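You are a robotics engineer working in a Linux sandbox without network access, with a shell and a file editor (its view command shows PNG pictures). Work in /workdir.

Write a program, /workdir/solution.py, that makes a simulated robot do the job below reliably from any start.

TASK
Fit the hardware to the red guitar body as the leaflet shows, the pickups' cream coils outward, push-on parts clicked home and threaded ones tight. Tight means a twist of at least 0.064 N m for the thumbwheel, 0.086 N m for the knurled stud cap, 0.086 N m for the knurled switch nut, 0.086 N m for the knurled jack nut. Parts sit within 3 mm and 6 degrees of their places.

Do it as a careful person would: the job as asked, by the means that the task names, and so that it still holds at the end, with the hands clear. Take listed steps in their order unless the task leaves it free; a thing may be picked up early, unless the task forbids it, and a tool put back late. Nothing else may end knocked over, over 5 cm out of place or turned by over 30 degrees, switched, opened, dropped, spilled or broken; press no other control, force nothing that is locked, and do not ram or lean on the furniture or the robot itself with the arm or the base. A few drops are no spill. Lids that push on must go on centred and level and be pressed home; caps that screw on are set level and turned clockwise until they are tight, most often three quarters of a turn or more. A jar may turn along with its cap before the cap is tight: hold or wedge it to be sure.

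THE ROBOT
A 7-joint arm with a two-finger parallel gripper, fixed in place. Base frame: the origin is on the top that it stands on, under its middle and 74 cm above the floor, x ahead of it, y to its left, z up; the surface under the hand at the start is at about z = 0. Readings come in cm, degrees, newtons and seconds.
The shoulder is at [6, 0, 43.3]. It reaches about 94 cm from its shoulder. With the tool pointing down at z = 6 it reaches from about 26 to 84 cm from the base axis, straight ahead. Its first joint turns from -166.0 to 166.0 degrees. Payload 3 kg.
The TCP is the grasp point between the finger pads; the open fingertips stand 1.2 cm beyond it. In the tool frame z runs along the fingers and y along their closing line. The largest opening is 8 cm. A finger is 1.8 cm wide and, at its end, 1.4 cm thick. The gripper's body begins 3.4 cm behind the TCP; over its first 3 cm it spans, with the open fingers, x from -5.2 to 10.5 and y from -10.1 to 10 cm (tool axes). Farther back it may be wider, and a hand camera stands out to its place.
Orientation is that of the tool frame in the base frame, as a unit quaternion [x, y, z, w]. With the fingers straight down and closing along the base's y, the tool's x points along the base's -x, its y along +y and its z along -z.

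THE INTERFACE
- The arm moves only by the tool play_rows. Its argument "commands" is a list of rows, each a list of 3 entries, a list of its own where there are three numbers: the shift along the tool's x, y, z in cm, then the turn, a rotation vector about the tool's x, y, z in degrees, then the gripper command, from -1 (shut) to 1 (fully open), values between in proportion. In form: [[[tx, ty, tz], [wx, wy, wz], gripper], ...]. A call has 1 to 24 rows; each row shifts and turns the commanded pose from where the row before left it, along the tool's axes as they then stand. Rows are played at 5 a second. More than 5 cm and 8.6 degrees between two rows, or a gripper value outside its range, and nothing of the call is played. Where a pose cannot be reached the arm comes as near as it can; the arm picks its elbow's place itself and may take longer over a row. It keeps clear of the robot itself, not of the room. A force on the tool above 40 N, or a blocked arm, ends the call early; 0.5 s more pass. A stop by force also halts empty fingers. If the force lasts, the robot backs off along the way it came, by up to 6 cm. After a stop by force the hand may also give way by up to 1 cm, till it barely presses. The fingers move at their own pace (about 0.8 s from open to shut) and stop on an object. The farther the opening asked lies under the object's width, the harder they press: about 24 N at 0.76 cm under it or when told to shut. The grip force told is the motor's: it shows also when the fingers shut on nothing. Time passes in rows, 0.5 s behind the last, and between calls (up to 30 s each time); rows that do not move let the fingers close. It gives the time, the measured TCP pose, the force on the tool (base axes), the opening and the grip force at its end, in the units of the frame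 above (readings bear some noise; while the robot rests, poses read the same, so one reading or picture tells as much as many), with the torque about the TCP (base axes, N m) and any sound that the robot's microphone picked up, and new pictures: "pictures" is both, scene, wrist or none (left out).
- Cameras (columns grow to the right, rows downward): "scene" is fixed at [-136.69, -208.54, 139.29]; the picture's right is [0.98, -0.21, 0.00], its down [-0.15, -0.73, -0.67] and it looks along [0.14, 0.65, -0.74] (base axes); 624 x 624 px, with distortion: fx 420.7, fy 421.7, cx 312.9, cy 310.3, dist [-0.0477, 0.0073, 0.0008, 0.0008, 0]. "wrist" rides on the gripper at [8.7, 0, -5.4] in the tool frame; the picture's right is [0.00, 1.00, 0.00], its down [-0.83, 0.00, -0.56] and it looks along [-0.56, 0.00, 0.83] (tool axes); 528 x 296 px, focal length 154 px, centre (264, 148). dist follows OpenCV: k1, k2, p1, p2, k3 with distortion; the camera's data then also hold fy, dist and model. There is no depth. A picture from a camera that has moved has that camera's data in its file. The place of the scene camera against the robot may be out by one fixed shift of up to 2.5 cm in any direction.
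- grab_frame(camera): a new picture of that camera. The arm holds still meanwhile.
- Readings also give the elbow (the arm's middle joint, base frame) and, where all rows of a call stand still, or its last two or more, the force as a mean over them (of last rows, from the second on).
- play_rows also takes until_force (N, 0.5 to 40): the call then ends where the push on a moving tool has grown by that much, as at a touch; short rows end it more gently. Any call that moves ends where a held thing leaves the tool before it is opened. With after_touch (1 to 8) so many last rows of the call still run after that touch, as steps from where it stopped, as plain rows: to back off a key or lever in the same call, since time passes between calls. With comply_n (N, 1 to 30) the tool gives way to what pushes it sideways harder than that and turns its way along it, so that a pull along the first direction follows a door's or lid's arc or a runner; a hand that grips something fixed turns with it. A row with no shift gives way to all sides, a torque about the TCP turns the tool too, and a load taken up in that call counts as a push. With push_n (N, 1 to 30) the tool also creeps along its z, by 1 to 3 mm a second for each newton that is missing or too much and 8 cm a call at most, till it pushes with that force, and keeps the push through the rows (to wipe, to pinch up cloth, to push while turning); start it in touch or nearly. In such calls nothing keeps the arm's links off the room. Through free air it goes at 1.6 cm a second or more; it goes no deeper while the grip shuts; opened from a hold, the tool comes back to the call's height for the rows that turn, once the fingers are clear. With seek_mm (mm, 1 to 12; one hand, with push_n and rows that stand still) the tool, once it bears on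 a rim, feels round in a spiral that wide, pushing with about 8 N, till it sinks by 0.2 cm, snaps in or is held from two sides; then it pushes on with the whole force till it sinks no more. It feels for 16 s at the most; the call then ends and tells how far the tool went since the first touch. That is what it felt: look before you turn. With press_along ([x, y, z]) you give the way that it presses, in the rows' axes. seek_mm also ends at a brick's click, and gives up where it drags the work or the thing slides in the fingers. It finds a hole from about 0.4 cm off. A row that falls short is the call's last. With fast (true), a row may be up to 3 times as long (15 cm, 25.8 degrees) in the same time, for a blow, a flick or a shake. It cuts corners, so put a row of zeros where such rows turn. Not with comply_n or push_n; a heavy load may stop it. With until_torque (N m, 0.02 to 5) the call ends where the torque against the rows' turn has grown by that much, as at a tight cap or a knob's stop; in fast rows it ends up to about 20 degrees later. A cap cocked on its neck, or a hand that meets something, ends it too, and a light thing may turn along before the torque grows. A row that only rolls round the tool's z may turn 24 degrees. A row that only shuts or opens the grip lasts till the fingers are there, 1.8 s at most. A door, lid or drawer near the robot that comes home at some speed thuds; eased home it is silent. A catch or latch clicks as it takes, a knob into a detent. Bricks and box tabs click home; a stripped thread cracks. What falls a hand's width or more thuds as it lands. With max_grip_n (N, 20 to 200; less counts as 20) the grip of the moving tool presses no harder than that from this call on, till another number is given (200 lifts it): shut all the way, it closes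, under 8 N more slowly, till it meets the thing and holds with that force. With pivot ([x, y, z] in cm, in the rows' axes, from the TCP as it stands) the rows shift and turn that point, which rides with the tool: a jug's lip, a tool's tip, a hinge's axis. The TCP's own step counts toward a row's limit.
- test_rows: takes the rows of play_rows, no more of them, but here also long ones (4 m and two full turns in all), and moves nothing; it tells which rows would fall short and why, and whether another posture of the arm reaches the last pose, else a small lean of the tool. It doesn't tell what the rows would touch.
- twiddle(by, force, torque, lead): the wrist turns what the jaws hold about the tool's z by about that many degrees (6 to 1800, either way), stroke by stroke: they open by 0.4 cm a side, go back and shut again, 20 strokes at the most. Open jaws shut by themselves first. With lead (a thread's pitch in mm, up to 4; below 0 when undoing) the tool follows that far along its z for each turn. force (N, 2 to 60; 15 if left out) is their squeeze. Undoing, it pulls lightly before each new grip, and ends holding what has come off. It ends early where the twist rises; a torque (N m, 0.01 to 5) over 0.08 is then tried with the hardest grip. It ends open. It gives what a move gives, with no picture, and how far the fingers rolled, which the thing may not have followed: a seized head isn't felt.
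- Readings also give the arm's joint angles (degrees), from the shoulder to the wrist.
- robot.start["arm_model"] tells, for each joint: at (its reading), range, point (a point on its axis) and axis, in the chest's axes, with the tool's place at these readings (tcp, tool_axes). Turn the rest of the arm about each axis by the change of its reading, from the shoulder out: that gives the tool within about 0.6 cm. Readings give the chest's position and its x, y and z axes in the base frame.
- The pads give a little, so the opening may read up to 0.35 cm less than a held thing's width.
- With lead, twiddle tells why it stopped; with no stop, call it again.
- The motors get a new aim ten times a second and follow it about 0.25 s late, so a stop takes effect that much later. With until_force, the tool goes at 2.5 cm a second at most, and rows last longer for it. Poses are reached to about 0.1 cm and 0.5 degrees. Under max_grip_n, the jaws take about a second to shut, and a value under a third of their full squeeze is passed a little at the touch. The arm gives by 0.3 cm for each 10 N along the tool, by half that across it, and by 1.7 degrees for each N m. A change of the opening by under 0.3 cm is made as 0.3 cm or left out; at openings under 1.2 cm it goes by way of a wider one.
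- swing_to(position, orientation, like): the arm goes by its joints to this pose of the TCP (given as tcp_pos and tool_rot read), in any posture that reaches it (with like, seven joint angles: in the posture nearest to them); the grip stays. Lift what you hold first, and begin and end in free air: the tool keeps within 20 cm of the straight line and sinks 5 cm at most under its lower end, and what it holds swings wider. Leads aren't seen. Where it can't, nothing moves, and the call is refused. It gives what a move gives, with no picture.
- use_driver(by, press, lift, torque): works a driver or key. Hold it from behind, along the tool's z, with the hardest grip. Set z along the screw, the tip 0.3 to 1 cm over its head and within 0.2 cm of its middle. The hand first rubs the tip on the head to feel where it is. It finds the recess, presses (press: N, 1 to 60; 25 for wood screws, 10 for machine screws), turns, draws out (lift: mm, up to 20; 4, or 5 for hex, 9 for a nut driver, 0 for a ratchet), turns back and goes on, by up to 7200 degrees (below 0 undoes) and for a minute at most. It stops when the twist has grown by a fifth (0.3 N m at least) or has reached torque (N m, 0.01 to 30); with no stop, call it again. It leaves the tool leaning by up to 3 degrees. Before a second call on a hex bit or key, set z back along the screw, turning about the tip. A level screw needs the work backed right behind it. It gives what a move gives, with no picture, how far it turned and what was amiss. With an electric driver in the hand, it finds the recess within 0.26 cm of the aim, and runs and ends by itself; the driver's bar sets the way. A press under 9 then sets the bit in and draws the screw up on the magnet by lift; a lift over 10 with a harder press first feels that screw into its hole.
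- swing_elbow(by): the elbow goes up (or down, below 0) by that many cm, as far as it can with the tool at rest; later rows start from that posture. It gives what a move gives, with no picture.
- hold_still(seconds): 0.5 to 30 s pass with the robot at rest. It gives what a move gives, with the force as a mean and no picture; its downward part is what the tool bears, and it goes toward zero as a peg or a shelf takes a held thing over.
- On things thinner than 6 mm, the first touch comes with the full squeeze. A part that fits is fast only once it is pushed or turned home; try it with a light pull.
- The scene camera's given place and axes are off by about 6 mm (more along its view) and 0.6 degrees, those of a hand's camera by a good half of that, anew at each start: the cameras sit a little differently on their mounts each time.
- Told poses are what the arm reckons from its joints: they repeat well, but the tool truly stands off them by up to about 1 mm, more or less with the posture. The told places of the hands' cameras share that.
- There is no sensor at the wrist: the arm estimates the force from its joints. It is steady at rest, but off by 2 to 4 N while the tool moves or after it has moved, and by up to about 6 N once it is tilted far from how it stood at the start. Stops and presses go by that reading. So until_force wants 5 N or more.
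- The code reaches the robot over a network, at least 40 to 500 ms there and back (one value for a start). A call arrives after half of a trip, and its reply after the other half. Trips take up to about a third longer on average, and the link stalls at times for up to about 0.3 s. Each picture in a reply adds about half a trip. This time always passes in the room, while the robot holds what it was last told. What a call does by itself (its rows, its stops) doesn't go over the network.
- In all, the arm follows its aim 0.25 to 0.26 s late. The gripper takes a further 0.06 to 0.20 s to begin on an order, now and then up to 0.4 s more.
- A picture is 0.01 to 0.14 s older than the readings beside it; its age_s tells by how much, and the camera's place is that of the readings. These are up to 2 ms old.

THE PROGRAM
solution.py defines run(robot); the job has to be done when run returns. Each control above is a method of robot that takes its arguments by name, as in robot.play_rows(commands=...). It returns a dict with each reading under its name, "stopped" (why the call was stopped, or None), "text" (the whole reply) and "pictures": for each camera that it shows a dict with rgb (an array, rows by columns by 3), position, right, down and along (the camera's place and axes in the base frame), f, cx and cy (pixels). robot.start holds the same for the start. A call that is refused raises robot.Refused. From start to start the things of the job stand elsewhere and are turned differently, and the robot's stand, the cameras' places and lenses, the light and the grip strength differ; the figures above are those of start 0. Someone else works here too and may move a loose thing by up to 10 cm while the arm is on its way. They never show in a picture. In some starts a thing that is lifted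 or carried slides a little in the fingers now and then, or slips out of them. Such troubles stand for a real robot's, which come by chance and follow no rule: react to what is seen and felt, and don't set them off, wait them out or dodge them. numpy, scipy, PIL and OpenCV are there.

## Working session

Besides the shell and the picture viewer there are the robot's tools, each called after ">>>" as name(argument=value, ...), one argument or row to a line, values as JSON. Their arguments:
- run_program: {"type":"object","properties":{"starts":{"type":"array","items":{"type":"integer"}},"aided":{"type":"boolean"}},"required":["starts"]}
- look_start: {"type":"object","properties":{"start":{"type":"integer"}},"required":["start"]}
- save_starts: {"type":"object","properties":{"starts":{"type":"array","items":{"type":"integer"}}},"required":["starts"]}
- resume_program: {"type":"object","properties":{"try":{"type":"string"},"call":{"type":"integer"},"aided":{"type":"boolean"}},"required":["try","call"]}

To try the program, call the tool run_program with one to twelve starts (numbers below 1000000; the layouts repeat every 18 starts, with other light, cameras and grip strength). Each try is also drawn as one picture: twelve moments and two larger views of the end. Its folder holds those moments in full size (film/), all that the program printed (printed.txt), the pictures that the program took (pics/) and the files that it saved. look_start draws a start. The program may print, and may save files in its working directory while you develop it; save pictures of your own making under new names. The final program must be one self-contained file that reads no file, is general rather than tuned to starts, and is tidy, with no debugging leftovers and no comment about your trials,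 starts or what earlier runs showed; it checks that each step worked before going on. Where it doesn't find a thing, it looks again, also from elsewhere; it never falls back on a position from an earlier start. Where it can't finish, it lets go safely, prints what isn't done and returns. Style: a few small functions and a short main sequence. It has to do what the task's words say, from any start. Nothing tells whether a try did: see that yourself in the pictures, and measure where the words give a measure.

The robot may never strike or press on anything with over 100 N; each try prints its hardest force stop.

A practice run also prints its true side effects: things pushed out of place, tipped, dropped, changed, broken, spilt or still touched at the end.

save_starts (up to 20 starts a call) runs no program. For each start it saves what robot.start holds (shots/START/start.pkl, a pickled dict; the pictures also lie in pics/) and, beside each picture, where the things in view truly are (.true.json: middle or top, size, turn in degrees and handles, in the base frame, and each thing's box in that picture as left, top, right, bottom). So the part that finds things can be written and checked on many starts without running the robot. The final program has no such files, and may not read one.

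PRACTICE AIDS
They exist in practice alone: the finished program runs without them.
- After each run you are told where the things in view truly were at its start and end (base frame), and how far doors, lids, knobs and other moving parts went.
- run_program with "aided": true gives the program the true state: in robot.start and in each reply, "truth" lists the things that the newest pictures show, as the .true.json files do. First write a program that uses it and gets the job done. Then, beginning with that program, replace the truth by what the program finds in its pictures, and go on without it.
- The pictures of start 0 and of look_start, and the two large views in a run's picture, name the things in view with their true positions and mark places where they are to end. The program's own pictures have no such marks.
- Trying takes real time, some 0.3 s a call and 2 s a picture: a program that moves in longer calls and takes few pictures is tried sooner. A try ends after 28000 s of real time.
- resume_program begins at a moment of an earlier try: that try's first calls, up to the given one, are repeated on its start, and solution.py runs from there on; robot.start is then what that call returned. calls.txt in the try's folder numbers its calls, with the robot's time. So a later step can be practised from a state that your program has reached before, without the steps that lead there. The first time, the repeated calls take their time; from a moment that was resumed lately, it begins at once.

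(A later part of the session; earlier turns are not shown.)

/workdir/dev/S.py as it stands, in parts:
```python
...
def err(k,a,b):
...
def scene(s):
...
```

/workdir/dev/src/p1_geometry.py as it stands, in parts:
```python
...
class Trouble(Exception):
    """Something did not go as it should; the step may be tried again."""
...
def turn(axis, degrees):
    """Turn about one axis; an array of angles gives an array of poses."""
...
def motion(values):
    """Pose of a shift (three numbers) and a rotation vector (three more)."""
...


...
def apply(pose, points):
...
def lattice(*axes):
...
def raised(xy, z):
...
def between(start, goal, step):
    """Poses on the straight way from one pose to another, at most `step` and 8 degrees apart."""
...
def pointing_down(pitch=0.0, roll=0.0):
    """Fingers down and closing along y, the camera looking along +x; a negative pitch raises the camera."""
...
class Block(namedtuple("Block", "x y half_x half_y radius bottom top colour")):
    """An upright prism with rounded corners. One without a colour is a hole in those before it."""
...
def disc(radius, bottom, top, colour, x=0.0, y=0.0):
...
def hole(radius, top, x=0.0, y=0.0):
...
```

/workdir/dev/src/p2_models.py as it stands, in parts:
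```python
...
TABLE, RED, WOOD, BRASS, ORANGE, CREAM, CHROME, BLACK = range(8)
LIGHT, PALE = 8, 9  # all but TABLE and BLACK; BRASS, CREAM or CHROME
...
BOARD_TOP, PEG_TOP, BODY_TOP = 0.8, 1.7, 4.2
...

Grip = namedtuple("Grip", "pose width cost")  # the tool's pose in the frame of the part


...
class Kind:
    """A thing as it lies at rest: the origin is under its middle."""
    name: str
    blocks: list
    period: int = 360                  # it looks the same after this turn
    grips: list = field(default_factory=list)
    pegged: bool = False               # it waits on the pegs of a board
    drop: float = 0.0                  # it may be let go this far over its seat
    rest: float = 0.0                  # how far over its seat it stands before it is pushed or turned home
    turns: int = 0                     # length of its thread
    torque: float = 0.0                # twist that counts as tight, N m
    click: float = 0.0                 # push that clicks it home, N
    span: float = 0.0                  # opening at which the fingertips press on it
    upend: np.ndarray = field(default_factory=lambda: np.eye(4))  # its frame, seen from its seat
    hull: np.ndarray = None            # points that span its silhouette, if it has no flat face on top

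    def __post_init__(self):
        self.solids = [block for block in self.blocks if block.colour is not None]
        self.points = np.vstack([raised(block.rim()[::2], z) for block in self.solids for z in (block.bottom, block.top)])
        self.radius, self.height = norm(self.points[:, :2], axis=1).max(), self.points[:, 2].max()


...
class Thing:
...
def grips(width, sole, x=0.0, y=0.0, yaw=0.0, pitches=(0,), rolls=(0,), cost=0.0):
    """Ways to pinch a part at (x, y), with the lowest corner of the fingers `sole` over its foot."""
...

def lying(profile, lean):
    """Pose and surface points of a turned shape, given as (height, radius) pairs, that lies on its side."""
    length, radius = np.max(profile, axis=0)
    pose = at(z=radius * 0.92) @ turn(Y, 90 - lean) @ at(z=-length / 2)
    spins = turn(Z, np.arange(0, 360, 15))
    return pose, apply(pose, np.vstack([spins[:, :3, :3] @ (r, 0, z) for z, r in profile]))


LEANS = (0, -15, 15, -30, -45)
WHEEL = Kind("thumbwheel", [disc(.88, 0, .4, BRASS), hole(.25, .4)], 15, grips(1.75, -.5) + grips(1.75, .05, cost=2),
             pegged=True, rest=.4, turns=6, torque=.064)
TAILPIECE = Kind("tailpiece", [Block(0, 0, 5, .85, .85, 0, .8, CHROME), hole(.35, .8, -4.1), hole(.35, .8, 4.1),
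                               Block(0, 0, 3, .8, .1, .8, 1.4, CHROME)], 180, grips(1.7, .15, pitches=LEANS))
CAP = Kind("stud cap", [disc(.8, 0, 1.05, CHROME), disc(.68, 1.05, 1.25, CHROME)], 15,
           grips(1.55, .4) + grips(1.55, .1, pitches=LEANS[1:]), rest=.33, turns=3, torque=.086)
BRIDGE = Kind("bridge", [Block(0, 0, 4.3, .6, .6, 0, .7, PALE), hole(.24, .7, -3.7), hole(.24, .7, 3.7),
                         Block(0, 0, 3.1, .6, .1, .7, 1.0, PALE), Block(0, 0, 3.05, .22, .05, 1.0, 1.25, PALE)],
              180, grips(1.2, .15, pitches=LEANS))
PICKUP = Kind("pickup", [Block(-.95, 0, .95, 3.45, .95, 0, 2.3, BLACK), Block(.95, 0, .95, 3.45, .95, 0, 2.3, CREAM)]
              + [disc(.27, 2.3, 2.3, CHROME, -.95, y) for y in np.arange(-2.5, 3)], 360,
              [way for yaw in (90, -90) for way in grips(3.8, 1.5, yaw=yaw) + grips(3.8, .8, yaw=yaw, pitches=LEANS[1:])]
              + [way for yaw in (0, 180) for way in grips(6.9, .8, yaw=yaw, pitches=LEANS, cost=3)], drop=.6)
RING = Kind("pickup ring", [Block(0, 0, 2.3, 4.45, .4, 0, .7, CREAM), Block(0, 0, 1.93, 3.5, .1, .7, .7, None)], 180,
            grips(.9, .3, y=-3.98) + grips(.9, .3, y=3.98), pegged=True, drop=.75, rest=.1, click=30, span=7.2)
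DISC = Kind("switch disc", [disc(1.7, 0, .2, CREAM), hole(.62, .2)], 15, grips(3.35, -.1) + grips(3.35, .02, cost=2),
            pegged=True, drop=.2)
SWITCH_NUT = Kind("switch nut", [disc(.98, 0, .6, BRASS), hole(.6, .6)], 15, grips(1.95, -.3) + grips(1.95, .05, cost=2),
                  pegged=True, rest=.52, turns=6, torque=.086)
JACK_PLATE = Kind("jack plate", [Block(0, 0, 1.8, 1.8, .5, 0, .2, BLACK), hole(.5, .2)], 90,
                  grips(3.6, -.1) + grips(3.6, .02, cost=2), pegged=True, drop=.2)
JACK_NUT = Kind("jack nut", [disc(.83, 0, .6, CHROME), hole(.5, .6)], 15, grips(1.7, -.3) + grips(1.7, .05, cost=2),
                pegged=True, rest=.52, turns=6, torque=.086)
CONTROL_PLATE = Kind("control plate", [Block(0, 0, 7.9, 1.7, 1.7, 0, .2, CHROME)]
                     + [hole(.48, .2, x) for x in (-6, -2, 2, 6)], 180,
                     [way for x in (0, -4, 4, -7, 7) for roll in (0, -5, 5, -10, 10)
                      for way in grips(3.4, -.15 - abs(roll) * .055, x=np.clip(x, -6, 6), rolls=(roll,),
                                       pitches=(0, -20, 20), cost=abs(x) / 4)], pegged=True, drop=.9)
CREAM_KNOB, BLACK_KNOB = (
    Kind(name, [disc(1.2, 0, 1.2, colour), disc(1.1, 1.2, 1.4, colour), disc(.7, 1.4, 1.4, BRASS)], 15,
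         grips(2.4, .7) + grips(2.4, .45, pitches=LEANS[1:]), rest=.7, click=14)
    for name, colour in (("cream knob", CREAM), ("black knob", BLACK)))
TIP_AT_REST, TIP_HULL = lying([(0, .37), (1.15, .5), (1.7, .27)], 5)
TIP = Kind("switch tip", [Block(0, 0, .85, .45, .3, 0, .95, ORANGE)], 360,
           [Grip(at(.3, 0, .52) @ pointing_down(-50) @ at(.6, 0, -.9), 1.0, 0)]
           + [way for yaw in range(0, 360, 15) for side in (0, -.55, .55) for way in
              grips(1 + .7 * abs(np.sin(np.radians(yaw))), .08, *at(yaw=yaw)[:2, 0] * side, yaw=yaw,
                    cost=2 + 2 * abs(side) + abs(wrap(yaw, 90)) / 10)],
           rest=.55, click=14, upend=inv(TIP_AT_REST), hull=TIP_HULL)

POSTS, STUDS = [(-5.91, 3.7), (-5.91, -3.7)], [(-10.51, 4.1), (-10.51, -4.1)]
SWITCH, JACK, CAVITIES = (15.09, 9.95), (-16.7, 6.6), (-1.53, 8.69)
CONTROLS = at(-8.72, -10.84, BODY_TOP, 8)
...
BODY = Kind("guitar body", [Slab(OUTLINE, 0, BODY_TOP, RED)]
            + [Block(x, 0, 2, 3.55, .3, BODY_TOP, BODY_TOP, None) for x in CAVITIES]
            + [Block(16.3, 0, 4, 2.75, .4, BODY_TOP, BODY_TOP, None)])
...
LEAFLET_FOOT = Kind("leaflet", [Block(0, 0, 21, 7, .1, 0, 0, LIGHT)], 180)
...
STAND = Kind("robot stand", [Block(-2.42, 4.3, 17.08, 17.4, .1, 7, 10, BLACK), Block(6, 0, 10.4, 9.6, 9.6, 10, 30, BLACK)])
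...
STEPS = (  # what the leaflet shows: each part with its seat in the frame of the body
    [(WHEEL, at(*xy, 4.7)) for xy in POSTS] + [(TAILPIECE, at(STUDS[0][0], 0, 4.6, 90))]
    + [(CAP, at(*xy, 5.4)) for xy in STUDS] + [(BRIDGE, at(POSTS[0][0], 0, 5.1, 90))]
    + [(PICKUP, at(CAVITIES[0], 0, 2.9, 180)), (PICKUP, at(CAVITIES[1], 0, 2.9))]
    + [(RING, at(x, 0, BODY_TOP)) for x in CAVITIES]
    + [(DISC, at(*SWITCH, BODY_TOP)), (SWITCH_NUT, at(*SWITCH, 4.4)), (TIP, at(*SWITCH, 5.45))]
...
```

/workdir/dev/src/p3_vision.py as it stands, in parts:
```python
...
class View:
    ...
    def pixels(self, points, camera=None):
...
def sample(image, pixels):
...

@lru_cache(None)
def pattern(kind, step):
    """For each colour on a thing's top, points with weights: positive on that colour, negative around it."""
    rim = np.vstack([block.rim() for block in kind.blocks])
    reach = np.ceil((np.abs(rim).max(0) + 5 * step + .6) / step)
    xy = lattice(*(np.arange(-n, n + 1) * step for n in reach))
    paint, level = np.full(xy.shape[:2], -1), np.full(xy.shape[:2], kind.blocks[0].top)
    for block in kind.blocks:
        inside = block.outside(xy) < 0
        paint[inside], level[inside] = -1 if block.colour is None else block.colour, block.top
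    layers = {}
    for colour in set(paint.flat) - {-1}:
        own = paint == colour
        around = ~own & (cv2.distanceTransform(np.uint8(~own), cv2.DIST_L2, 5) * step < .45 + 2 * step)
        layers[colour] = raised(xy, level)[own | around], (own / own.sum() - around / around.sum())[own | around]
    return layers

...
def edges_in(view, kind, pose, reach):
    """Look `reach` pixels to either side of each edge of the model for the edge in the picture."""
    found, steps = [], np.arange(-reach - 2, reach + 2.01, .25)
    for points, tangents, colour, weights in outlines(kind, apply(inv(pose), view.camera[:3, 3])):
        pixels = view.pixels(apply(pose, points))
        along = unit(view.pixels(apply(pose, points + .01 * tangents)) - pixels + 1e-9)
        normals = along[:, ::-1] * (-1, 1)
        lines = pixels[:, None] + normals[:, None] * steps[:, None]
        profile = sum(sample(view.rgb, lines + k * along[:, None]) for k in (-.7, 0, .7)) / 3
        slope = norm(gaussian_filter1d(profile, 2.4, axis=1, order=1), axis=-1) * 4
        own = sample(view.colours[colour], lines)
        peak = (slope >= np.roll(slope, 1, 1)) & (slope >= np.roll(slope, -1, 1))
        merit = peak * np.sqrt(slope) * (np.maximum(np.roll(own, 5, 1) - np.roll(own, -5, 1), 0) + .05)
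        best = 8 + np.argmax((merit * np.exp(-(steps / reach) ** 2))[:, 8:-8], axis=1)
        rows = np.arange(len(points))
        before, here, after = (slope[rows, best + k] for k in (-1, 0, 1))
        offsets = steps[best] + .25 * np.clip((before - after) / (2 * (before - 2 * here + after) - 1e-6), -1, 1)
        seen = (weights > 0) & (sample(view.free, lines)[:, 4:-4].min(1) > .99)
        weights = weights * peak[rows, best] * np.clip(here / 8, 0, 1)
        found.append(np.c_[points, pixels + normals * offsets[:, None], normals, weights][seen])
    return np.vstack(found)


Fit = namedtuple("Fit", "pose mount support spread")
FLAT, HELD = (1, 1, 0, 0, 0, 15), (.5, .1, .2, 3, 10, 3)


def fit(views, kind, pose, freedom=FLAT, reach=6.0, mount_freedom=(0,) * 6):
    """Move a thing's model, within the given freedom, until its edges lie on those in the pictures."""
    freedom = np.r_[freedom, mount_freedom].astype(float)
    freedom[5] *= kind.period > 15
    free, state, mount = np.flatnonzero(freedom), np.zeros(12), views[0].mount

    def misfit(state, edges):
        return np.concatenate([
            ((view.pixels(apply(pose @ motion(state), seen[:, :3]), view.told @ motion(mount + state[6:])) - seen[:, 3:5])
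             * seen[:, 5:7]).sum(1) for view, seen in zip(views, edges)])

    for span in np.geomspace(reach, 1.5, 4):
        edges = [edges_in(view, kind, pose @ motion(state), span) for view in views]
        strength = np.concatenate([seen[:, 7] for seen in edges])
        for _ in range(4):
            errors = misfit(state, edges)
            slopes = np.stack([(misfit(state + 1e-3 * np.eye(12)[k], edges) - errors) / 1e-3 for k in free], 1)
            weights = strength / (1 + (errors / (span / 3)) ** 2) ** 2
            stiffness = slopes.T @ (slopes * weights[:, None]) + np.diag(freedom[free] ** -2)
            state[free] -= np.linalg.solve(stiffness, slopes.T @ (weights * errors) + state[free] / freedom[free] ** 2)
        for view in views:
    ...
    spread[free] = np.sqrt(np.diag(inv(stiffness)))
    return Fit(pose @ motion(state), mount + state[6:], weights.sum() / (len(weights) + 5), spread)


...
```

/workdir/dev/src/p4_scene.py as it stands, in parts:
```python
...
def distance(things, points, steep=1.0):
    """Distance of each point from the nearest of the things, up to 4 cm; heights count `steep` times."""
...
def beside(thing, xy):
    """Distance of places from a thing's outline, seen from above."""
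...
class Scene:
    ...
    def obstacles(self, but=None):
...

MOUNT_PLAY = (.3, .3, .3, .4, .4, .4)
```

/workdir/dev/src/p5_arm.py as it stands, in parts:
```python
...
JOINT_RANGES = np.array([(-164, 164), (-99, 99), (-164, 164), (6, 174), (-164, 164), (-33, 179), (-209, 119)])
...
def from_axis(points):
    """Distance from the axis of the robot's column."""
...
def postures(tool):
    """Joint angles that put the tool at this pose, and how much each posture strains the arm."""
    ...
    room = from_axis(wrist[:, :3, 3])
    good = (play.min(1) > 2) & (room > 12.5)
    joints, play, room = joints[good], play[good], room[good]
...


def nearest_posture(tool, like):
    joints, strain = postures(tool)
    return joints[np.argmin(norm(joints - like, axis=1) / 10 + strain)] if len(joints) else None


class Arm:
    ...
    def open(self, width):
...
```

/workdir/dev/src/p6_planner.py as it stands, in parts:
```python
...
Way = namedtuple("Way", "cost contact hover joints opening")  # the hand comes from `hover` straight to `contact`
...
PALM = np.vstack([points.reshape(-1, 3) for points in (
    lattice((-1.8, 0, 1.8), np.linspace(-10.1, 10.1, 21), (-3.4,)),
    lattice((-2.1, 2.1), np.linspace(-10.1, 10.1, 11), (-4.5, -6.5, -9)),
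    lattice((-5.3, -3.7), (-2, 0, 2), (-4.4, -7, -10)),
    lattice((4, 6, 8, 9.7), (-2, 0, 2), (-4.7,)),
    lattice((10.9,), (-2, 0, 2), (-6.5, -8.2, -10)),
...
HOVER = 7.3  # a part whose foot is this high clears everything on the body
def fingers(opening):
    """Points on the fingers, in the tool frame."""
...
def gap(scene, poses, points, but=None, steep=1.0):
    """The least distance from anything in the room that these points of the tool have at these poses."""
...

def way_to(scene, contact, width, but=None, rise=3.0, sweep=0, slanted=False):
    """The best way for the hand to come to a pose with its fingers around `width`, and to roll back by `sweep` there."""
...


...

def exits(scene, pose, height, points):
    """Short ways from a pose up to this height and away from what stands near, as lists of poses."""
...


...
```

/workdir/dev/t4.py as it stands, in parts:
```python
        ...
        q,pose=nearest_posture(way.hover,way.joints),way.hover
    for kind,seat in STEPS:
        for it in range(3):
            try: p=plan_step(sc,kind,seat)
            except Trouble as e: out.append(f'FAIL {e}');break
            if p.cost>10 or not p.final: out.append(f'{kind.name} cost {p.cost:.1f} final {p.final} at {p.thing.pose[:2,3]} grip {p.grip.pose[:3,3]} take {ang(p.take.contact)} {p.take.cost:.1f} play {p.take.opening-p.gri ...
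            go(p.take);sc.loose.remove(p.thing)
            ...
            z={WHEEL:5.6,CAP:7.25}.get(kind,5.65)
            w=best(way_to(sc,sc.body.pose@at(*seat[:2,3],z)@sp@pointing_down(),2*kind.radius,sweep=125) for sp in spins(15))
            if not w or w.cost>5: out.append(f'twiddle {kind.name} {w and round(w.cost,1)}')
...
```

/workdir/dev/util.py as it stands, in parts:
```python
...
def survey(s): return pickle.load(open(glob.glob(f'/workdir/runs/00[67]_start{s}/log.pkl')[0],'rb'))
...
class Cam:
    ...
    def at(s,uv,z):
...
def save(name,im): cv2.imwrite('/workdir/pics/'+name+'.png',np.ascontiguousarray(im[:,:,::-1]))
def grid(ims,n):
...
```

```bash
cd /workdir/dev; python - <<'E'
p='src/p2_models.py';s=open(p).read()
s=s.replace('''Grip = namedtuple("Grip", "pose width cost")  # the tool's pose in the frame of the part
''','''# The tool's pose in the frame of the part. With `aside`, the hand stands off to one side and the jaws sweep the part in.
Grip = namedtuple("Grip", "pose width cost aside", defaults=[0.0])
''')
s=s.replace('''    click: float = 0.0 ''','''    twist_at: float = 0.0              # height of the TCP over its seat for the last turns
    click: float = 0.0 ''')
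s=s.replace('''def lying(''','''@lru_cache(None)
def rough_grips(kind):
    """Further ways to get hold of a part in an awkward place, good only for moving it; the easiest first."""
    ways = []
    for yaw in np.arange(0, 360, 7.5 if kind.radius < 2 else 90):
        long, width, _ = np.ptp(apply(at(yaw=-yaw), kind.points), axis=0)
        room = min(3.6 - width / 2, 2.8)
        for along, aside in product((0, -1, 1), (0, -.5, .5, -1, 1)):
            x, y = at(yaw=yaw)[:2, 0] * along * np.clip(long / 2 - 1.3, .5, 4)
            ways += [way._replace(aside=aside * room) for way in
                     grips(width, min(kind.height / 10, .15), x, y, yaw, (0, 25, -25, -45, -52),
                           cost=2 * abs(along) + abs(aside * room) + 2 * (kind is TIP) * width) if room > 0]
    return sorted(ways, key=lambda way: way.cost)


def lying(''')
a=s.index('LEANS = ');b=s.index('POSTS, STUDS')
s=s[:a]+'''LEANS = (0, -15, 15, -30, -45)


def on_peg(width, below):
    """Grips that reach below a part while it is on its peg, and grips for when it lies flat."""
    return grips(width, -below, pitches=(0, 15)) + grips(width, .03, pitches=(0, 15), cost=2)


WHEEL = Kind("thumbwheel", [disc(.88, 0, .4, BRASS), hole(.25, .4)], 15, on_peg(1.75, .5),
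             pegged=True, rest=.4, turns=6, torque=.064, twist_at=.9)
TAILPIECE = Kind("tailpiece", [Block(0, 0, 5, .85, .85, 0, .8, CHROME), hole(.35, .8, -4.1), hole(.35, .8, 4.1),
                               Block(0, 0, 3, .8, .1, .8, 1.4, CHROME)], 180, grips(1.7, .15, pitches=LEANS))
CAP = Kind("stud cap", [disc(.8, 0, 1.05, CHROME), disc(.68, 1.05, 1.25, CHROME)], 15,
           grips(1.55, .4) + grips(1.55, .1, pitches=LEANS[1:]), rest=.33, turns=3, torque=.086, twist_at=1.85)
BRIDGE = Kind("bridge", [Block(0, 0, 4.3, .6, .6, 0, .7, PALE), hole(.24, .7, -3.7), hole(.24, .7, 3.7),
                         Block(0, 0, 3.1, .6, .1, .7, 1.0, PALE), Block(0, 0, 3.05, .22, .05, 1.0, 1.25, PALE)],
              180, grips(1.2, .15, pitches=LEANS))
PICKUP = Kind("pickup", [Block(-.95, 0, .95, 3.45, .95, 0, 2.3, BLACK), Block(.95, 0, .95, 3.45, .95, 0, 2.3, CREAM)]
              + [disc(.27, 2.3, 2.3, CHROME, -.95, y) for y in np.arange(-2.5, 3)], 360,
              [way for yaw in range(0, 360, 90) for way in grips(3.8 if yaw % 180 else 6.9, 1.4, yaw=yaw, pitches=LEANS[:3])],
              drop=.6)
RING = Kind("pickup ring", [Block(0, 0, 2.3, 4.45, .4, 0, .7, CREAM), Block(0, 0, 1.93, 3.5, .1, .7, .7, None)], 180,
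            grips(.9, .3, y=-3.98) + grips(.9, .3, y=3.98), pegged=True, drop=.75, rest=.05, click=30, span=7.2)
DISC = Kind("switch disc", [disc(1.7, 0, .2, CREAM), hole(.62, .2)], 15, on_peg(3.35, .2), pegged=True, drop=.3)
SWITCH_NUT = Kind("switch nut", [disc(.98, 0, .6, BRASS), hole(.6, .6)], 15, on_peg(1.95, .3),
                  pegged=True, rest=.52, turns=6, torque=.086, twist_at=1.25)
JACK_PLATE = Kind("jack plate", [Block(0, 0, 1.8, 1.8, .5, 0, .2, BLACK), hole(.5, .2)], 90, on_peg(3.6, .2),
                  pegged=True, drop=.3)
JACK_NUT = Kind("jack nut", [disc(.83, 0, .6, CHROME), hole(.5, .6)], 15, on_peg(1.7, .3),
                pegged=True, rest=.52, turns=6, torque=.086, twist_at=1.25)
CONTROL_PLATE = Kind("control plate", [Block(0, 0, 7.9, 1.7, 1.7, 0, .2, CHROME)]
                     + [hole(.48, .2, x) for x in (-6, -2, 2, 6)], 180,
                     [way for x in (0, -4, 4, -6, 6) for way in grips(3.4, -.2, x, cost=abs(x) / 4)
                      + grips(3.4, -.5, x, rolls=(-5, 5), cost=abs(x) / 4) + grips(3.4, .03, x, cost=3 + abs(x) / 4)],
                     pegged=True, drop=1.5)
CREAM_KNOB, BLACK_KNOB = (
    Kind(name, [disc(1.2, 0, 1.2, colour), disc(1.1, 1.2, 1.4, colour), disc(.7, 1.4, 1.4, BRASS)], 15,
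         grips(2.4, .7) + grips(2.4, .45, pitches=LEANS[1:]), rest=.7, click=14)
    for name, colour in (("cream knob", CREAM), ("black knob", BLACK)))
TIP_AT_REST, TIP_HULL = lying([(0, .37), (1.15, .5), (1.7, .27)], 5)
TIP = Kind("switch tip", [Block(0, 0, .85, .48, .4, 0, .95, ORANGE)], 360,
           [Grip(at(.3, 0, .52) @ pointing_down(-50) @ at(.6, 0, -.9), 1.0, 0)],
           rest=.55, click=14, upend=inv(TIP_AT_REST), hull=TIP_HULL)

'''+s[b:]
open(p,'w').write(s)

p='src/p5_arm.py';s=open(p).read()
s=s.replace("good = (play.min(1) > 2) & (room > 12.5)","good = (play.min(1) > 2) & (room > 12.5) & (q2 > -30) & (np.abs(joints[:, 2]) < 100)")
s=s.replace('''    joints, strain = postures(tool)
    return joints[np.argmin(norm(joints - like, axis=1) / 10 + strain)] if len(joints) else None
''','''    """The posture for this pose that the arm would come to from `like` on a short straight move, if there is one."""
    joints, strain = postures(tool)
    change = np.abs(joints - like)
    cost = np.where(change.max(1) < 60, norm(change, axis=1) / 10 + strain, np.inf)
    return joints[cost.argmin()] if cost.min(initial=np.inf) < np.inf else None
''')
open(p,'w').write(s)

p='src/p3_vision.py';s=open(p).read()
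s=s.replace('''def fit(views, kind, pose, freedom=FLAT, reach=6.0, mount_freedom=(0,) * 6):
    """Move a thing's model, within the given freedom, until its edges lie on those in the pictures."""
    freedom = np.r_[freedom, mount_freedom].astype(float)
    freedom[5] *= kind.period > 15
    free, state, mount = np.flatnonzero(freedom), np.zeros(12), views[0].mount

    def misfit(state, edges):
        return np.concatenate([
            ((view.pixels(apply(pose @ motion(state), seen[:, :3]), view.told @ motion(mount + state[6:])) - seen[:, 3:5])
             * seen[:, 5:7]).sum(1) for view, seen in zip(views, edges)])

    for span in np.geomspace(reach, 1.5, 4):
        edges = [edges_in(view, kind, pose @ motion(state), span) for view in views]
''','''def fit(views, kind, pose, freedom=FLAT, reach=6.0, frame=None, mount_freedom=(0,) * 6):
    """Move a thing's model, with the given freedom in `frame`, until its edges lie on those in the pictures."""
    freedom, frame = np.r_[freedom, mount_freedom].astype(float), pose if frame is None else frame
    freedom[5] *= kind.period > 15
    free, state, mount = np.flatnonzero(freedom), np.zeros(12), views[0].mount

    def moved(state):
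        return frame @ motion(state) @ inv(frame) @ pose

    def misfit(state, edges):
        return np.concatenate([
            ((view.pixels(apply(moved(state), seen[:, :3]), view.told @ motion(mount + state[6:])) - seen[:, 3:5])
             * seen[:, 5:7]).sum(1) for view, seen in zip(views, edges)])

    for span in np.geomspace(reach, 1.5, 4):
        edges = [edges_in(view, kind, moved(state), span) for view in views]
''')
s=s.replace("return Fit(pose @ motion(state), mount","return Fit(moved(state), mount")
s=s.replace("FLAT, HELD = (1, 1, 0, 0, 0, 15), (.5, .1, .2, 3, 10, 3)","FLAT, HELD, MOUNT_PLAY = (1, 1, 0, 0, 0, 15), (.3, .05, .1, 0, 5, 1), (.3, .3, .3, .4, .4, .4)")
s=s.replace("seen = (weights > 0) & (sample(view.free, lines)[:, 4:-4].min(1) > .99)","seen = (weights > 0) & (sample(view.free, lines)[:, 4:-4].min(1) > .99)\n        seen &= apply(inv(view.camera) @ pose, points)[:, 2] > 1")
open(p,'w').write(s)

p='src/p4_scene.py';s=open(p).read()
s=s.replace('''

MOUNT_PLAY = (.3, .3, .3, .4, .4, .4)
''','')
open(p,'w').write(s)

p='src/p6_planner.py';s=open(p).read()
a=s.index('def way_to(');b=s.index('def exits(')
s=s[:a]+'''def way_to(scene, contact, width, but=None, rise=3.0, sweep=0, slanted=False, plays=(1.1, .7, .4)):
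    """The way for the hand to come to a pose with its fingers around `width`, and to roll back by `sweep` there."""
    if contact[2, 2] > -.6 or gap(scene, [contact], PALM, but, 3) < .15:
        return None
    joints, strain = postures(contact)
    strain[joints[:, 6] - sweep < JOINT_RANGES[6, 0] + 5] = np.inf
    if strain.min(initial=np.inf) == np.inf:
        return None
    for lift in ((0, 0, rise), contact[:3, 2] * rise / contact[2, 2])[:1 + slanted]:
        hover = at(*lift) @ contact
        poses = [*between(contact, hover, 1), *contact @ turn(Z, -np.arange(0, sweep + 1, 10))]
        room = gap(scene, poses, PALM, but, 3)
        if room < .15 or nearest_posture(hover, joints[strain.argmin()]) is None:
            continue
        for play in plays:
            slack = gap(scene, poses, fingers(width + play), but, 6)
            if slack > (.1 if play < 1 else .17) and width + play <= 8:
                cost = strain.min() + .25 / min(slack, .6) + .7 / min(room, 2) + (1.5 if play == .4 else 0)
                return Way(cost, contact, hover, joints[strain.argmin()], width + play)
    return None


def best(ways):
    return min(filter(None, ways), key=lambda way: way.cost, default=None)


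def spins(period):
    return turn(Z, np.arange(0, 360, period))


def way_to_take(scene, thing, grip, period):
    """The way to close the fingers on a part with this grip, at any of the turns that leave the part the same."""
    ways = []
    for contact in thing.pose @ spins(period) @ grip.pose @ at(y=grip.aside):
        way = way_to(scene, contact, grip.width + 2 * abs(grip.aside), thing, slanted=thing.pose[2, 3] != PEG_TOP)
        if way and (not grip.aside or gap(scene, [contact], fingers(grip.width + abs(grip.aside)), thing, 6) > .05):
            ways.append(way)
    return best(ways)


def way_to_place(scene, kind, seat, grip):
    """The way to bring a part to its seat, or as near over it as the hand can come."""
    for drop in np.arange(0, kind.drop + .01, .1):
        foot = at(z=kind.rest + drop) @ scene.body.pose @ seat
        way = best(way_to(scene, foot @ spin @ kind.upend @ grip.pose, grip.width, rise=HOVER - foot[2, 3])
                   for spin in spins(15 if kind is TIP else kind.period))
        if way:
            return way._replace(cost=way.cost + 4 * drop)
    return None


def way_to_put_down(scene, thing, grip, next_grip):
    """The way to a free place on the table near a thing, where `next_grip` can take it up again."""
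    xy = lattice(np.arange(-20., 80, 3), np.arange(-70., 70, 3)).reshape(-1, 2)
    room = np.min([beside(other, xy) for other in scene.obstacles(thing)] + [-beside(scene.table, xy) - 5], axis=0)
    merit = np.minimum(room - thing.kind.radius, 6) * 8 - norm(xy - thing.pose[:2, 3], axis=1) - np.abs(from_axis(xy) - 42)
    lowest = min(apply(each.pose, fingers(each.width))[:, 2].min() for each in (grip,))
    for place in xy[np.argsort(-merit)[:12]]:
        ways = []
        for pose in at(*place) @ spins(30):
            down = way_to(scene, at(z=max(0, .05 - lowest)) @ pose @ grip.pose, grip.width, thing)
            up = way_to(scene, at(z=.6) @ pose @ next_grip.pose, next_grip.width, thing)
            ways += [down._replace(cost=down.cost + up.cost)] if down and up else []
        if ways:
            return best(ways)
    return None


Plan = namedtuple("Plan", "cost thing grip take place final")  # one that isn't final only moves the part to a better place


def plan_step(scene, things, seat):
    """Choose one of the parts, and a grip on it that serves both where it lies and at its seat."""
    kind, plan, placing = things[0].kind, Plan(np.inf, *[None] * 5), []
    for grip in sorted(kind.grips, key=lambda grip: grip.cost):
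        place = grip.cost + 4.5 < plan.cost and way_to_place(scene, kind, seat, grip)
        for thing in things if place else ():
            placing.append((grip.cost + place.cost, grip))
            take = way_to_take(scene, thing, grip, kind.period)
            if take and grip.cost + take.cost + place.cost < plan.cost:
                plan = Plan(grip.cost + take.cost + place.cost, thing, grip, take, place, True)
    if not placing:
        raise Trouble(f"the hand has no room at the seat of the {kind.name}")
    return plan if plan.final else plan_detour(scene, things, min(placing, key=lambda entry: entry[0])[1])


def plan_detour(scene, things, next_grip):
    """Plan to move one of the parts to a place where `next_grip` can take it."""
    plan = Plan(np.inf, *[None] * 5)
    for grip, thing in product(rough_grips(things[0].kind), things):
        take = grip.cost + 3 < plan.cost and way_to_take(scene, thing, grip, 360)
        if take and grip.cost + take.cost < plan.cost:
            plan = Plan(grip.cost + take.cost, thing, grip, take, None, False)
    place = plan.take and way_to_put_down(scene, plan.thing, plan.grip, next_grip)
    if not place:
        raise Trouble(f"the {things[0].kind.name} is out of reach")
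    return plan._replace(place=place)


def place_for_body(scene):
    """The least turn and shift of the body that gives the hand room over the controls; None if it needs none."""
    stand, rim = [Thing(STAND, at())], raised(BODY.blocks[0].rim(), 0)
    others = scene.boards + scene.loose + [Thing(LEAFLET_FOOT, scene.leaflet.pose @ at(y=7))] * bool(scene.leaflet)

    def room(body):
        return max(distance(stand, apply(body @ CONTROLS @ at(x, 0, 2.5) @ spin @ pointing_down(), PALM), 9).min()
                   for x in (-6, 6) for spin in spins(180))

    if room(scene.body.pose) > .25:
        return None
    for x, y, yaw in sorted(product((0, -1, 1), np.arange(-2, 2.1, .5), range(-24, 25, 3)), key=lambda move: norm(move / np.r_[1, 1, 5])):
        pose = scene.body.pose @ at(x, y, 0, yaw)
        if room(pose) > .8 and all(beside(other, apply(pose, rim)[:, :2]).min() > .9 for other in others):
            return pose
    return None


'''+s[b:]
s=s.replace("lowest = min(apply(each.pose, fingers(each.width))[:, 2].min() for each in (grip,))","lowest = apply(grip.pose, fingers(grip.width))[:, 2].min()")
open(p,'w').write(s)

p='t4.py';s=open(p).read()
s=s.replace("plan_step(sc,kind,seat)","plan_step(sc,[t for t in sc.loose if t.kind is kind],seat)").replace("    for kind,seat in STEPS:","    b=place_for_body(sc)\n    if b is not None: out.append(f'move body {(inv(sc.body.pose)@b)[:2,3]} {err(BODY,b,sc.body.pose)[2]:.0f}');sc.body.pose=b\n    for kind,seat in STEPS:").replace("sweep=125)","sweep=125,plays=(.85,))").replace("grip {p.grip.pose[:3,3]}","grip {p.grip.pose[:3,3]} aside {p.grip.aside:.1f}").replace("if p.cost>10 or not p.final","if p.cost>10 or not p.final or kind is CONTROL_PLATE")
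open(p,'w').write(s)
E
(timeout 560 python t4.py 0 1 2 3 4 5 6 7 8 > /tmp/a.txt 2>&1 &) ; timeout 560 python t4.py 14 16 9 10 11 12 13 15 17 > /tmp/b.txt 2>&1; sleep 20; cat /tmp/a.txt /tmp/b.txt | grep -v 'high route \[[0-9. ]*0\.   20.34'
```

```text
== 0 28 s
  switch tip cost 5.8 final False at [43.1  0.3] grip [ 0.   -0.    1.29] aside 0.0 take (91, 0) 3.0 play 1.1 place [ 43.   -19.     1.29] (120, 0) 4.4 play 1.1
  control plate cost 7.8 final True at [48.4 67.4] grip [-4.  0.  1.] aside 0.0 take (97, 0) 3.2 play 1.1 place [22.06 38.8   5.5 ] (94, 0) 3.6 play 1.1
== 1 20 s
  pickup cost 10.2 final True at [ 17.7 -16.1] grip [-0.   -0.01  2.79] aside 0.0 take (147, 15) 3.6 play 1.1 place [30.08  4.04  5.69] (-1, 15) 5.1 play 1.1
  control plate cost 7.9 final True at [49.2 48.5] grip [6. 0. 1.] aside 0.0 take (104, 0) 2.2 play 1.1 place [18.65 27.5   5.5 ] (97, 0) 4.2 play 1.1
== 2 22 s
  switch tip cost 4.6 final False at [ 24.9 -31.9] grip [-0.    0.    1.29] aside 0.0 take (51, 0) 2.7 play 1.1 place [ 25.   -37.     1.29] (-60, 0) 4.4 play 1.1
  control plate cost 10.4 final True at [39.2 45. ] grip [6. 0. 1.] aside 0.0 take (90, 0) 2.0 play 1.1 place [19.08 25.2   5.6 ] (98, 0) 6.9 play 1.1
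== 3 22 s
  tailpiece cost 6.1 final False at [ 3.1 30. ] grip [ 0.   -0.    1.34] aside -2.8 take (178, 0) 3.3 play 6.2 place [ 4.   41.    1.34] (-120, 0) 5.2 play 1.1
  control plate cost 20.9 final True at [50.5 37. ] grip [ 4.   -0.07  0.84] aside 0.0 take (89, 5) 2.0 play 1.1 place [19.28 13.25  6.24] (95, 5) 14.6 play 0.4
  cream knob cost 10.4 final True at [  1.2 -19.6] grip [-0.01  0.    1.84] aside 0.0 take (102, 15) 3.2 play 1.1 place [19.71  7.27  7.14] (-138, 15) 5.7 play 1.1
  black knob cost 11.2 final True at [ 23.1 -29.6] grip [0.14 0.   1.93] aside 0.0 take (-75, 45) 2.0 play 1.1 place [20.15  3.34  7.23] (27, 45) 4.7 play 1.1
     NO ROUTE [19.71  7.27  9.14] [ 23.14 -29.74   4.93]
== 4 26 s
  tailpiece cost 12.8 final True at [-2.1 31.3] grip [0.14 0.   1.63] aside 0.0 take (165, 45) 6.1 play 1.1 place [29.35 17.82  6.23] (5, 45) 2.2 play 1.1
  FAIL the hand has no room at the seat of the control plate
== 5 25 s
  FAIL the hand has no room at the seat of the control plate
  cream knob cost 10.5 final True at [  6.8 -19.8] grip [0.14 0.   1.93] aside 0.0 take (-80, 45) 2.3 play 1.1 place [19.26  8.45  7.23] (-12, 45) 3.7 play 1.1
  black knob cost 10.5 final True at [ 20.5 -26.1] grip [0.14 0.   1.93] aside 0.0 take (-58, 45) 2.0 play 1.1 place [20.    4.63  7.23] (33, 45) 3.9 play 1.1
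== 6 27 s
  move body [1.  0.5] 9
  stud cap cost 10.7 final False at [15.3 16. ] grip [-0.16  0.21  1.57] aside -1.4 take (54, 52) 4.1 play 3.9 place [25.21 32.16  1.57] (38, 52) 6.6 play 1.1
  twiddle switch nut None
  switch tip cost 5.4 final False at [ 41.2 -54.5] grip [0.   0.   1.29] aside 0.0 take (-86, 0) 3.3 play 0.7 place [ 25.   -40.     1.29] (67, 0) 4.5 play 1.1
  control plate cost 15.4 final True at [52.1 25.6] grip [6. 0. 1.] aside 0.0 take (90, 0) 2.0 play 1.1 place [22.45 -8.04  6.7 ] (-73, 0) 11.9 play 1.1
  FAIL the hand has no room at the seat of the cream knob
  FAIL the hand has no room at the seat of the black knob
== 7 20 s
  control plate cost 6.4 final True at [76.1  1.4] grip [-0.  0.  1.] aside 0.0 take (23, 0) 2.3 play 1.1 place [36.19  6.38  5.5 ] (-127, 0) 4.1 play 1.1
== 8 21 s
  switch tip cost 4.1 final False at [  0.9 -52. ] grip [-0.    0.    1.29] aside 0.0 take (-26, 0) 2.2 play 1.1 place [ -8.   -40.     1.29] (-90, 0) 4.6 play 1.1
  control plate cost 6.5 final True at [62.9  1.4] grip [-0.  0.  1.] aside 0.0 take (45, 0) 2.0 play 1.1 place [29.18 -1.23  5.5 ] (-129, 0) 4.6 play 1.1
  black knob cost 10.6 final True at [ -0.2 -16.3] grip [0.14 0.   1.93] aside 0.0 take (-98, 45) 3.6 play 1.1 place [25.54 -5.86  7.23] (13, 45) 2.5 play 1.1
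== 14 25 s
  pickup cost 8.3 final False at [  6.1 -18.3] grip [0.   2.18 1.62] aside 0.0 take (54, 25) 3.8 play 1.1 place [ -6.09 -41.89   1.62] (60, 25) 5.2 play 1.1
  pickup cost 9.0 final False at [-10.9 -16.3] grip [-0.   -0.26  1.6 ] aside 0.0 take (-134, 52) 3.8 play 1.1 place [-20.   -25.26   1.6 ] (-90, 52) 6.7 play 1.1
  switch tip cost 7.8 final False at [ 17.  -41.7] grip [-0.19 -0.46  1.29] aside 0.0 take (40, 0) 2.5 play 1.1 place [ -2.46 -39.81   1.29] (-22, 0) 4.6 play 1.1
  control plate cost 6.1 final True at [70.   8.5] grip [-0.  0.  1.] aside 0.0 take (45, 0) 2.0 play 1.1 place [37.21  8.17  5.5 ] (-125, 0) 4.1 play 1.1
== 16 19 s
  move body [1.  0.5] 9
  twiddle stud cap None
  control plate cost 16.4 final True at [44.5 24.2] grip [-6.  0.  1.] aside 0.0 take (-94, 0) 2.9 play 1.1 place [21.15 -8.76  6.7 ] (107, 0) 12.1 play 1.1
  FAIL the hand has no room at the seat of the cream knob
  FAIL the hand has no room at the seat of the black knob
== 9 20 s
  pickup cost 7.2 final False at [ 17.2 -10.8] grip [0.   0.14 1.63] aside 0.0 take (-5, 45) 2.7 play 1.1 place [ 19.   -40.14   1.63] (-90, 45) 4.6 play 1.1
  control plate cost 6.3 final True at [44.2 57.1] grip [-0.  0.  1.] aside 0.0 take (116, 0) 2.2 play 1.1 place [20.51 27.54  5.5 ] (-84, 0) 4.1 play 1.1
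== 10 26 s
  stud cap cost 9.9 final False at [62.3 34.4] grip [-0.24  0.1   1.57] aside 0.0 take (114, 52) 4.7 play 1.1 place [57.97 38.26  1.57] (98, 52) 8.7 play 1.1
     high route [35.14 21.57 23.39] [62.19 34.64 23.47]
     high route [62.19 34.64 23.57] [57.97 38.26 23.57]
  control plate cost 8.7 final True at [41.2 42.9] grip [6. 0. 1.] aside 0.0 take (91, 0) 2.0 play 1.1 place [19.36 25.72  5.5 ] (98, 0) 5.3 play 1.1
== 11 21 s
  switch tip cost 6.8 final False at [ 12.2 -20.9] grip [0.   0.   1.29] aside 0.0 take (70, 0) 3.6 play 1.1 place [ 16.   -34.     1.29] (172, 0) 4.8 play 1.1
  control plate cost 7.2 final True at [44.7 53.8] grip [-4.  0.  1.] aside 0.0 take (78, 0) 2.1 play 1.1 place [21.99 28.72  5.5 ] (-83, 0) 4.1 play 1.1
== 12 26 s
  control plate cost 7.2 final True at [43.4 50.1] grip [-4.  0.  1.] aside 0.0 take (101, 0) 2.0 play 1.1 place [21.9  26.12  5.5 ] (-86, 0) 4.2 play 1.1
  cream knob cost 9.2 final False at [  4.7 -14. ] grip [0.24 0.1  1.59] aside 0.0 take (-96, 52) 4.0 play 1.1 place [  3.84 -25.21   1.59] (-128, 52) 7.0 play 1.1
== 13 21 s
  control plate cost 7.8 final True at [40.7 49.9] grip [-6.  0.  1.] aside 0.0 take (82, 0) 2.0 play 1.1 place [19.77 26.67  5.5 ] (-82, 0) 4.3 play 1.1
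== 15 18 s
  switch tip cost 5.3 final False at [ 25.8 -14.9] grip [ 0.   -0.    1.29] aside 0.0 take (157, 0) 3.4 play 1.1 place [ 25.   -16.     1.29] (120, 0) 5.8 play 1.1
  control plate cost 13.4 final True at [43.5 45.5] grip [-0.  0.  1.] aside 0.0 take (90, 0) 2.0 play 1.1 place [21.4  17.88  6.7 ] (-79, 0) 11.4 play 1.1
== 17 20 s
  pickup cost 8.1 final False at [16.8 -6.6] grip [0.   2.18 1.62] aside 0.0 take (174, 25) 3.6 play 1.1 place [ 13.   -27.18   1.62] (90, 25) 6.0 play 1.1
  control plate cost 6.5 final True at [45.6 59.7] grip [-0.  0.  1.] aside 0.0 take (96, 0) 2.4 play 1.1 place [19.3  30.42  5.5 ] (-85, 0) 4.1 play 1.1
  black knob cost 10.6 final True at [ 15.1 -13.8] grip [0.14 0.   1.93] aside 0.0 take (-20, 45) 4.0 play 1.1 place [19.9  24.56  7.23] (57, 45) 2.1 play 1.1
```

```bash
cd /workdir/dev; cat > t7.py <<'E'
from S import *
for s in (4,5,3):
    sc=scene(s);sc.loose=[];sc.steps_done=STEPS[:15]
    for x in (0,-4,4,-6,6):
        for sp in (0,180):
            g=grips(3.4,-.2,x)[0];T=at(z=1.5)@sc.body.pose@CONTROLS@at(yaw=sp)@g.pose
            J,st=postures(T);H=at(z=1.6)@T
            print(s,x,sp,T[:3,3],round(gap(sc,[T],PALM,None,3),2),round(gap(sc,[H],PALM,None,3),2),round(gap(sc,[T],fingers(4.1),None,6),2),len(J) and (J[st.argmin()],round(st.min(),1),nearest_posture(H,J[st.argmin()])))
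E
python t7.py
```

```text
4 0 0 [18.57 15.07  6.7 ] 0.3 1.41 -1.02 (array([  13.17,   31.1 ,   15.62,  159.4 , -139.75,   12.43, -116.  ]), np.float64(3.0), array([  13.91,   26.92,   15.01,  161.22, -137.26,    9.95, -118.  ]))
4 0 180 [18.57 15.07  6.7 ] 0.3 1.41 -1.02 (array([   7.08,   31.77,   19.3 ,  160.41, -136.46,   14.63,   58.  ]), np.float64(3.1), array([   7.5 ,   27.46,   19.13,  162.28, -133.8 ,   12.09,   56.  ]))
4 -4 0 [17.66 18.97  6.7 ] 0.3 4.0 -1.92 (array([  25.22,   31.09,   13.41,  156.27, -133.89,    9.57, -112.  ]), np.float64(2.7), array([  27.25,   27.03,   11.6 ,  158.06, -131.23,    6.98, -114.  ]))
4 -4 180 [19.47 11.18  6.7 ] -1.99 -1.99 -0.12 (array([  -4.36,   31.72,   19.19,  162.6 , -141.79,   16.23,   52.  ]), np.float64(3.4), array([  -2.56,   27.16,   18.4 ,  164.18, -140.39,   13.06,   52.  ]))
4 4 0 [19.47 11.18  6.7 ] -1.99 -1.99 -0.12 (array([  -0.37,   31.25,   16.99,  162.  , -143.86,   14.89, -124.  ]), np.float64(3.3), array([   1.47,   26.81,   16.04,  163.55, -142.59,   11.84, -124.  ]))
4 4 180 [17.66 18.97  6.7 ] 0.3 4.0 -1.92 (array([  18.96,   31.65,   17.56,  157.4 , -130.38,   12.  ,   62.  ]), np.float64(2.8), array([  20.71,   27.4 ,   16.18,  159.23, -127.53,    9.31,   60.  ]))
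4 -6 0 [17.21 20.92  6.7 ] 0.3 4.0 -2.0 (array([  32.23,   31.09,   10.98,  154.33, -131.14,    7.5 , -110.  ]), np.float64(2.6), array([  35.15,   27.14,    8.3 ,  156.1 , -128.41,    4.82, -112.  ]))
4 -6 180 [19.92  9.23  6.7 ] -3.42 -3.42 0.34 (array([ -10.25,   31.66,   18.77,  163.37, -144.  ,   16.7 ,   48.  ]), np.float64(3.5), array([  -8.72,   27.09,   18.23,  164.96, -142.65,   13.58,   48.  ]))
4 6 0 [19.92  9.23  6.7 ] -3.42 -3.42 0.34 (array([  -8.26,   31.42,   17.72,  163.07, -145.  ,   16.05, -130.  ]), np.float64(3.5), array([  -6.71,   26.9 ,   17.09,  164.66, -143.72,   12.98, -130.  ]))
4 6 180 [17.21 20.92  6.7 ] 0.3 4.0 -2.0 (array([  23.76,   31.72,   16.87,  155.92, -126.33,   10.91,   62.  ]), np.float64(2.7), array([  26.38,   27.47,   14.7 ,  157.74, -123.31,    8.05,   60.  ]))
5 0 0 [18.74 10.45  6.7 ] -2.69 -2.69 -0.84 (array([  -2.89,   31.46,   17.87,  163.37, -145.35,   16.36, -122.  ]), np.float64(3.5), array([  -1.41,   26.93,   17.33,  164.96, -144.07,   13.29, -122.  ]))
5 0 180 [18.74 10.45  6.7 ] -2.69 -2.69 -0.84 (array([  -4.88,   31.71,   18.92,  163.66, -144.36,   17.01,   56.  ]), np.float64(3.6), array([  -3.43,   27.12,   18.47,  165.26, -143.01,   13.88,   56.  ]))
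5 -4 0 [17.98 14.37  6.7 ] 0.3 0.93 -1.6 (array([  10.63,   31.27,   16.97,  160.71, -140.87,   13.89, -114.  ]), np.float64(3.1), array([  10.92,   27.02,   16.8 ,  162.56, -138.4 ,   11.41, -116.  ]))
5 -4 180 [19.5   6.52  6.7 ] -5.53 -5.53 -0.08 (array([ -20.11,   31.93,   19.14,  165.4 , -147.25,   18.69,   44.  ]), np.float64(3.9), array([ -19.15,   27.25,   19.18,  167.06, -145.93,   15.58,   44.  ]))
5 4 0 [19.5   6.52  6.7 ] -5.53 -5.53 -0.08 (array([ 70.01,  31.71, -18.32, 165.17, 148.02,  18.18, -16.  ]), np.float64(3.9), array([ 69.01,  27.08, -18.29, 166.83, 146.76,  15.1 , -16.  ]))
5 4 180 [17.98 14.37  6.7 ] 0.3 0.93 -1.6 (array([   6.56,   31.75,   19.34,  161.36, -138.74,   15.33,   62.  ]), np.float64(3.2), array([   6.64,   27.43,   19.48,  163.24, -136.16,   12.81,   60.  ]))
5 -6 0 [17.6  16.34  6.7 ] 0.3 2.83 -1.98 (array([  18.24,   31.08,   15.29,  158.89, -138.91,   11.95, -110.  ]), np.float64(2.9), array([  19.16,   26.92,   14.51,  160.71, -136.4 ,    9.47, -112.  ]))
5 -6 180 [19.88  4.56  6.7 ] -5.99 -5.99 0.3 (array([ -28.9 ,   32.1 ,   19.52,  165.95, -147.64,   19.37,   36.  ]), np.float64(4.0), array([ -28.08,   27.38,   19.72,  167.63, -146.3 ,   16.24,   36.  ]))
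5 6 0 [19.88  4.56  6.7 ] -5.99 -5.99 0.3 (array([ 62.79,  31.77, -18.34, 165.62, 148.76,  18.63, -24.  ]), np.float64(4.0), array([ 61.91,  27.11, -18.42, 167.29, 147.5 ,  15.54, -24.  ]))
5 6 180 [17.6  16.34  6.7 ] 0.3 2.51 -1.98 (array([  12.13,   31.74,   19.03,  159.92, -135.58,   14.18,   64.  ]), np.float64(3.1), array([  12.75,   27.44,   18.69,  161.78, -132.89,   11.63,   62.  ]))
3 0 0 [19.54  9.25  6.7 ] -2.66 -2.66 0.0 (array([  -7.34,   31.4 ,   17.57,  163.37, -145.83,   16.26, -120.  ]), np.float64(3.5), array([  -5.88,   26.88,   17.03,  164.97, -144.57,   13.2 , -120.  ]))
3 0 180 [19.54  9.25  6.7 ] -2.66 -2.66 0.0 (array([ -11.34,   31.9 ,   19.67,  163.95, -143.85,   17.55,   56.  ]), np.float64(3.6), array([  -9.95,   27.27,   19.31,  165.56, -142.46,   14.4 ,   56.  ]))
3 -4 0 [19.21 13.24  6.7 ] 0.3 1.02 -0.33 (array([   6.32,   31.19,   16.5 ,  160.59, -141.35,   13.62, -112.  ]), np.float64(3.1), array([   6.65,   26.95,   16.28,  162.43, -138.9 ,   11.15, -114.  ]))
3 -4 180 [19.86  5.27  6.7 ] -5.66 -5.66 0.33 (array([ -24.7 ,   31.88,   18.87,  165.51, -147.82,   18.71,   46.  ]), np.float64(4.0), array([ -23.78,   27.21,   18.94,  167.18, -146.52,   15.6 ,   46.  ]))
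3 4 0 [19.86  5.27  6.7 ] -5.66 -5.66 0.33 (array([ 66.08,  31.85, -18.76, 165.48, 147.93,  18.63, -14.  ]), np.float64(3.9), array([ 65.15,  27.18, -18.81, 167.15, 146.63,  15.54, -14.  ]))
3 4 180 [19.21 13.24  6.7 ] 0.3 1.02 -0.33 (array([   0.2 ,   31.92,   20.07,  161.56, -138.17,   15.79,   62.  ]), np.float64(3.2), array([   0.2 ,   27.58,   20.31,  163.45, -135.55,   13.27,   60.  ]))
3 -6 0 [19.05 15.23  6.7 ] 0.3 2.94 -0.49 (array([  12.07,   31.17,   15.88,  159.04, -138.28,   12.29, -110.  ]), np.float64(2.9), array([  12.96,   26.99,   15.15,  160.87, -135.74,    9.79, -112.  ]))
3 -6 180 [20.03  3.27  6.7 ] -6.25 -6.25 0.49 (array([ -33.56,   32.05,   19.23,  166.11, -148.3 ,   19.43,   38.  ]), np.float64(4.1), array([ -32.79,   27.34,   19.46,  167.8 , -146.98,   16.31,   38.  ]))
3 6 0 [20.03  3.27  6.7 ] -6.25 -6.25 0.49 (array([ 58.94,  31.93, -18.8 , 165.99, 148.7 ,  19.16, -22.  ]), np.float64(4.0), array([ 58.14,  27.24, -18.99, 167.67, 147.41,  16.06, -22.  ]))
3 6 180 [19.05 15.23  6.7 ] 0.3 2.31 -0.49 (array([   5.83,   31.88,   19.72,  160.08, -134.99,   14.6 ,   64.  ]), np.float64(3.1), array([   6.38,   27.57,   19.47,  161.95, -132.27,   12.03,   62.  ]))
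```

```bash
cd /workdir/dev; python - <<'E'
from S import *
L=survey(4)[1:]
print([l['pic']['position'].round().tolist() for l in L])
save('a',grid([np.clip(l['pic']['rgb']*1.6,0,255).astype('u1') for l in L],3))
E
ls ../runs/02[0-3]*/film | head -30
```

```text
[[-10.0, -28.0, 32.0], [12.0, -32.0, 32.0], [30.0, -21.0, 32.0], [38.0, 0.0, 32.0], [30.0, 21.0, 32.0], [12.0, 32.0, 32.0], [12.0, 32.0, 32.0], [14.0, 44.0, 38.0], [35.0, 34.0, 38.0], [50.0, 12.0, 38.0], [49.0, -12.0, 38.0], [35.0, -34.0, 38.0], [14.0, -44.0, 38.0]]
../runs/020_start14/film:
00_0s.png
01_11s.png
02_22s.png
03_35s.png
04_48s.png
05_61s.png
06_76s.png
07_88s.png
08_101s.png
09_115s.png
10_129s.png
11_142s.png

../runs/021_start14/film:
00_0s.png
01_22s.png
02_48s.png
03_71s.png
04_95s.png
05_122s.png
06_154s.png
07_192s.png
08_277s.png
09_396s.png
10_526s.png
11_647s.png

../runs/022_start14/film:
00_141s.png
```

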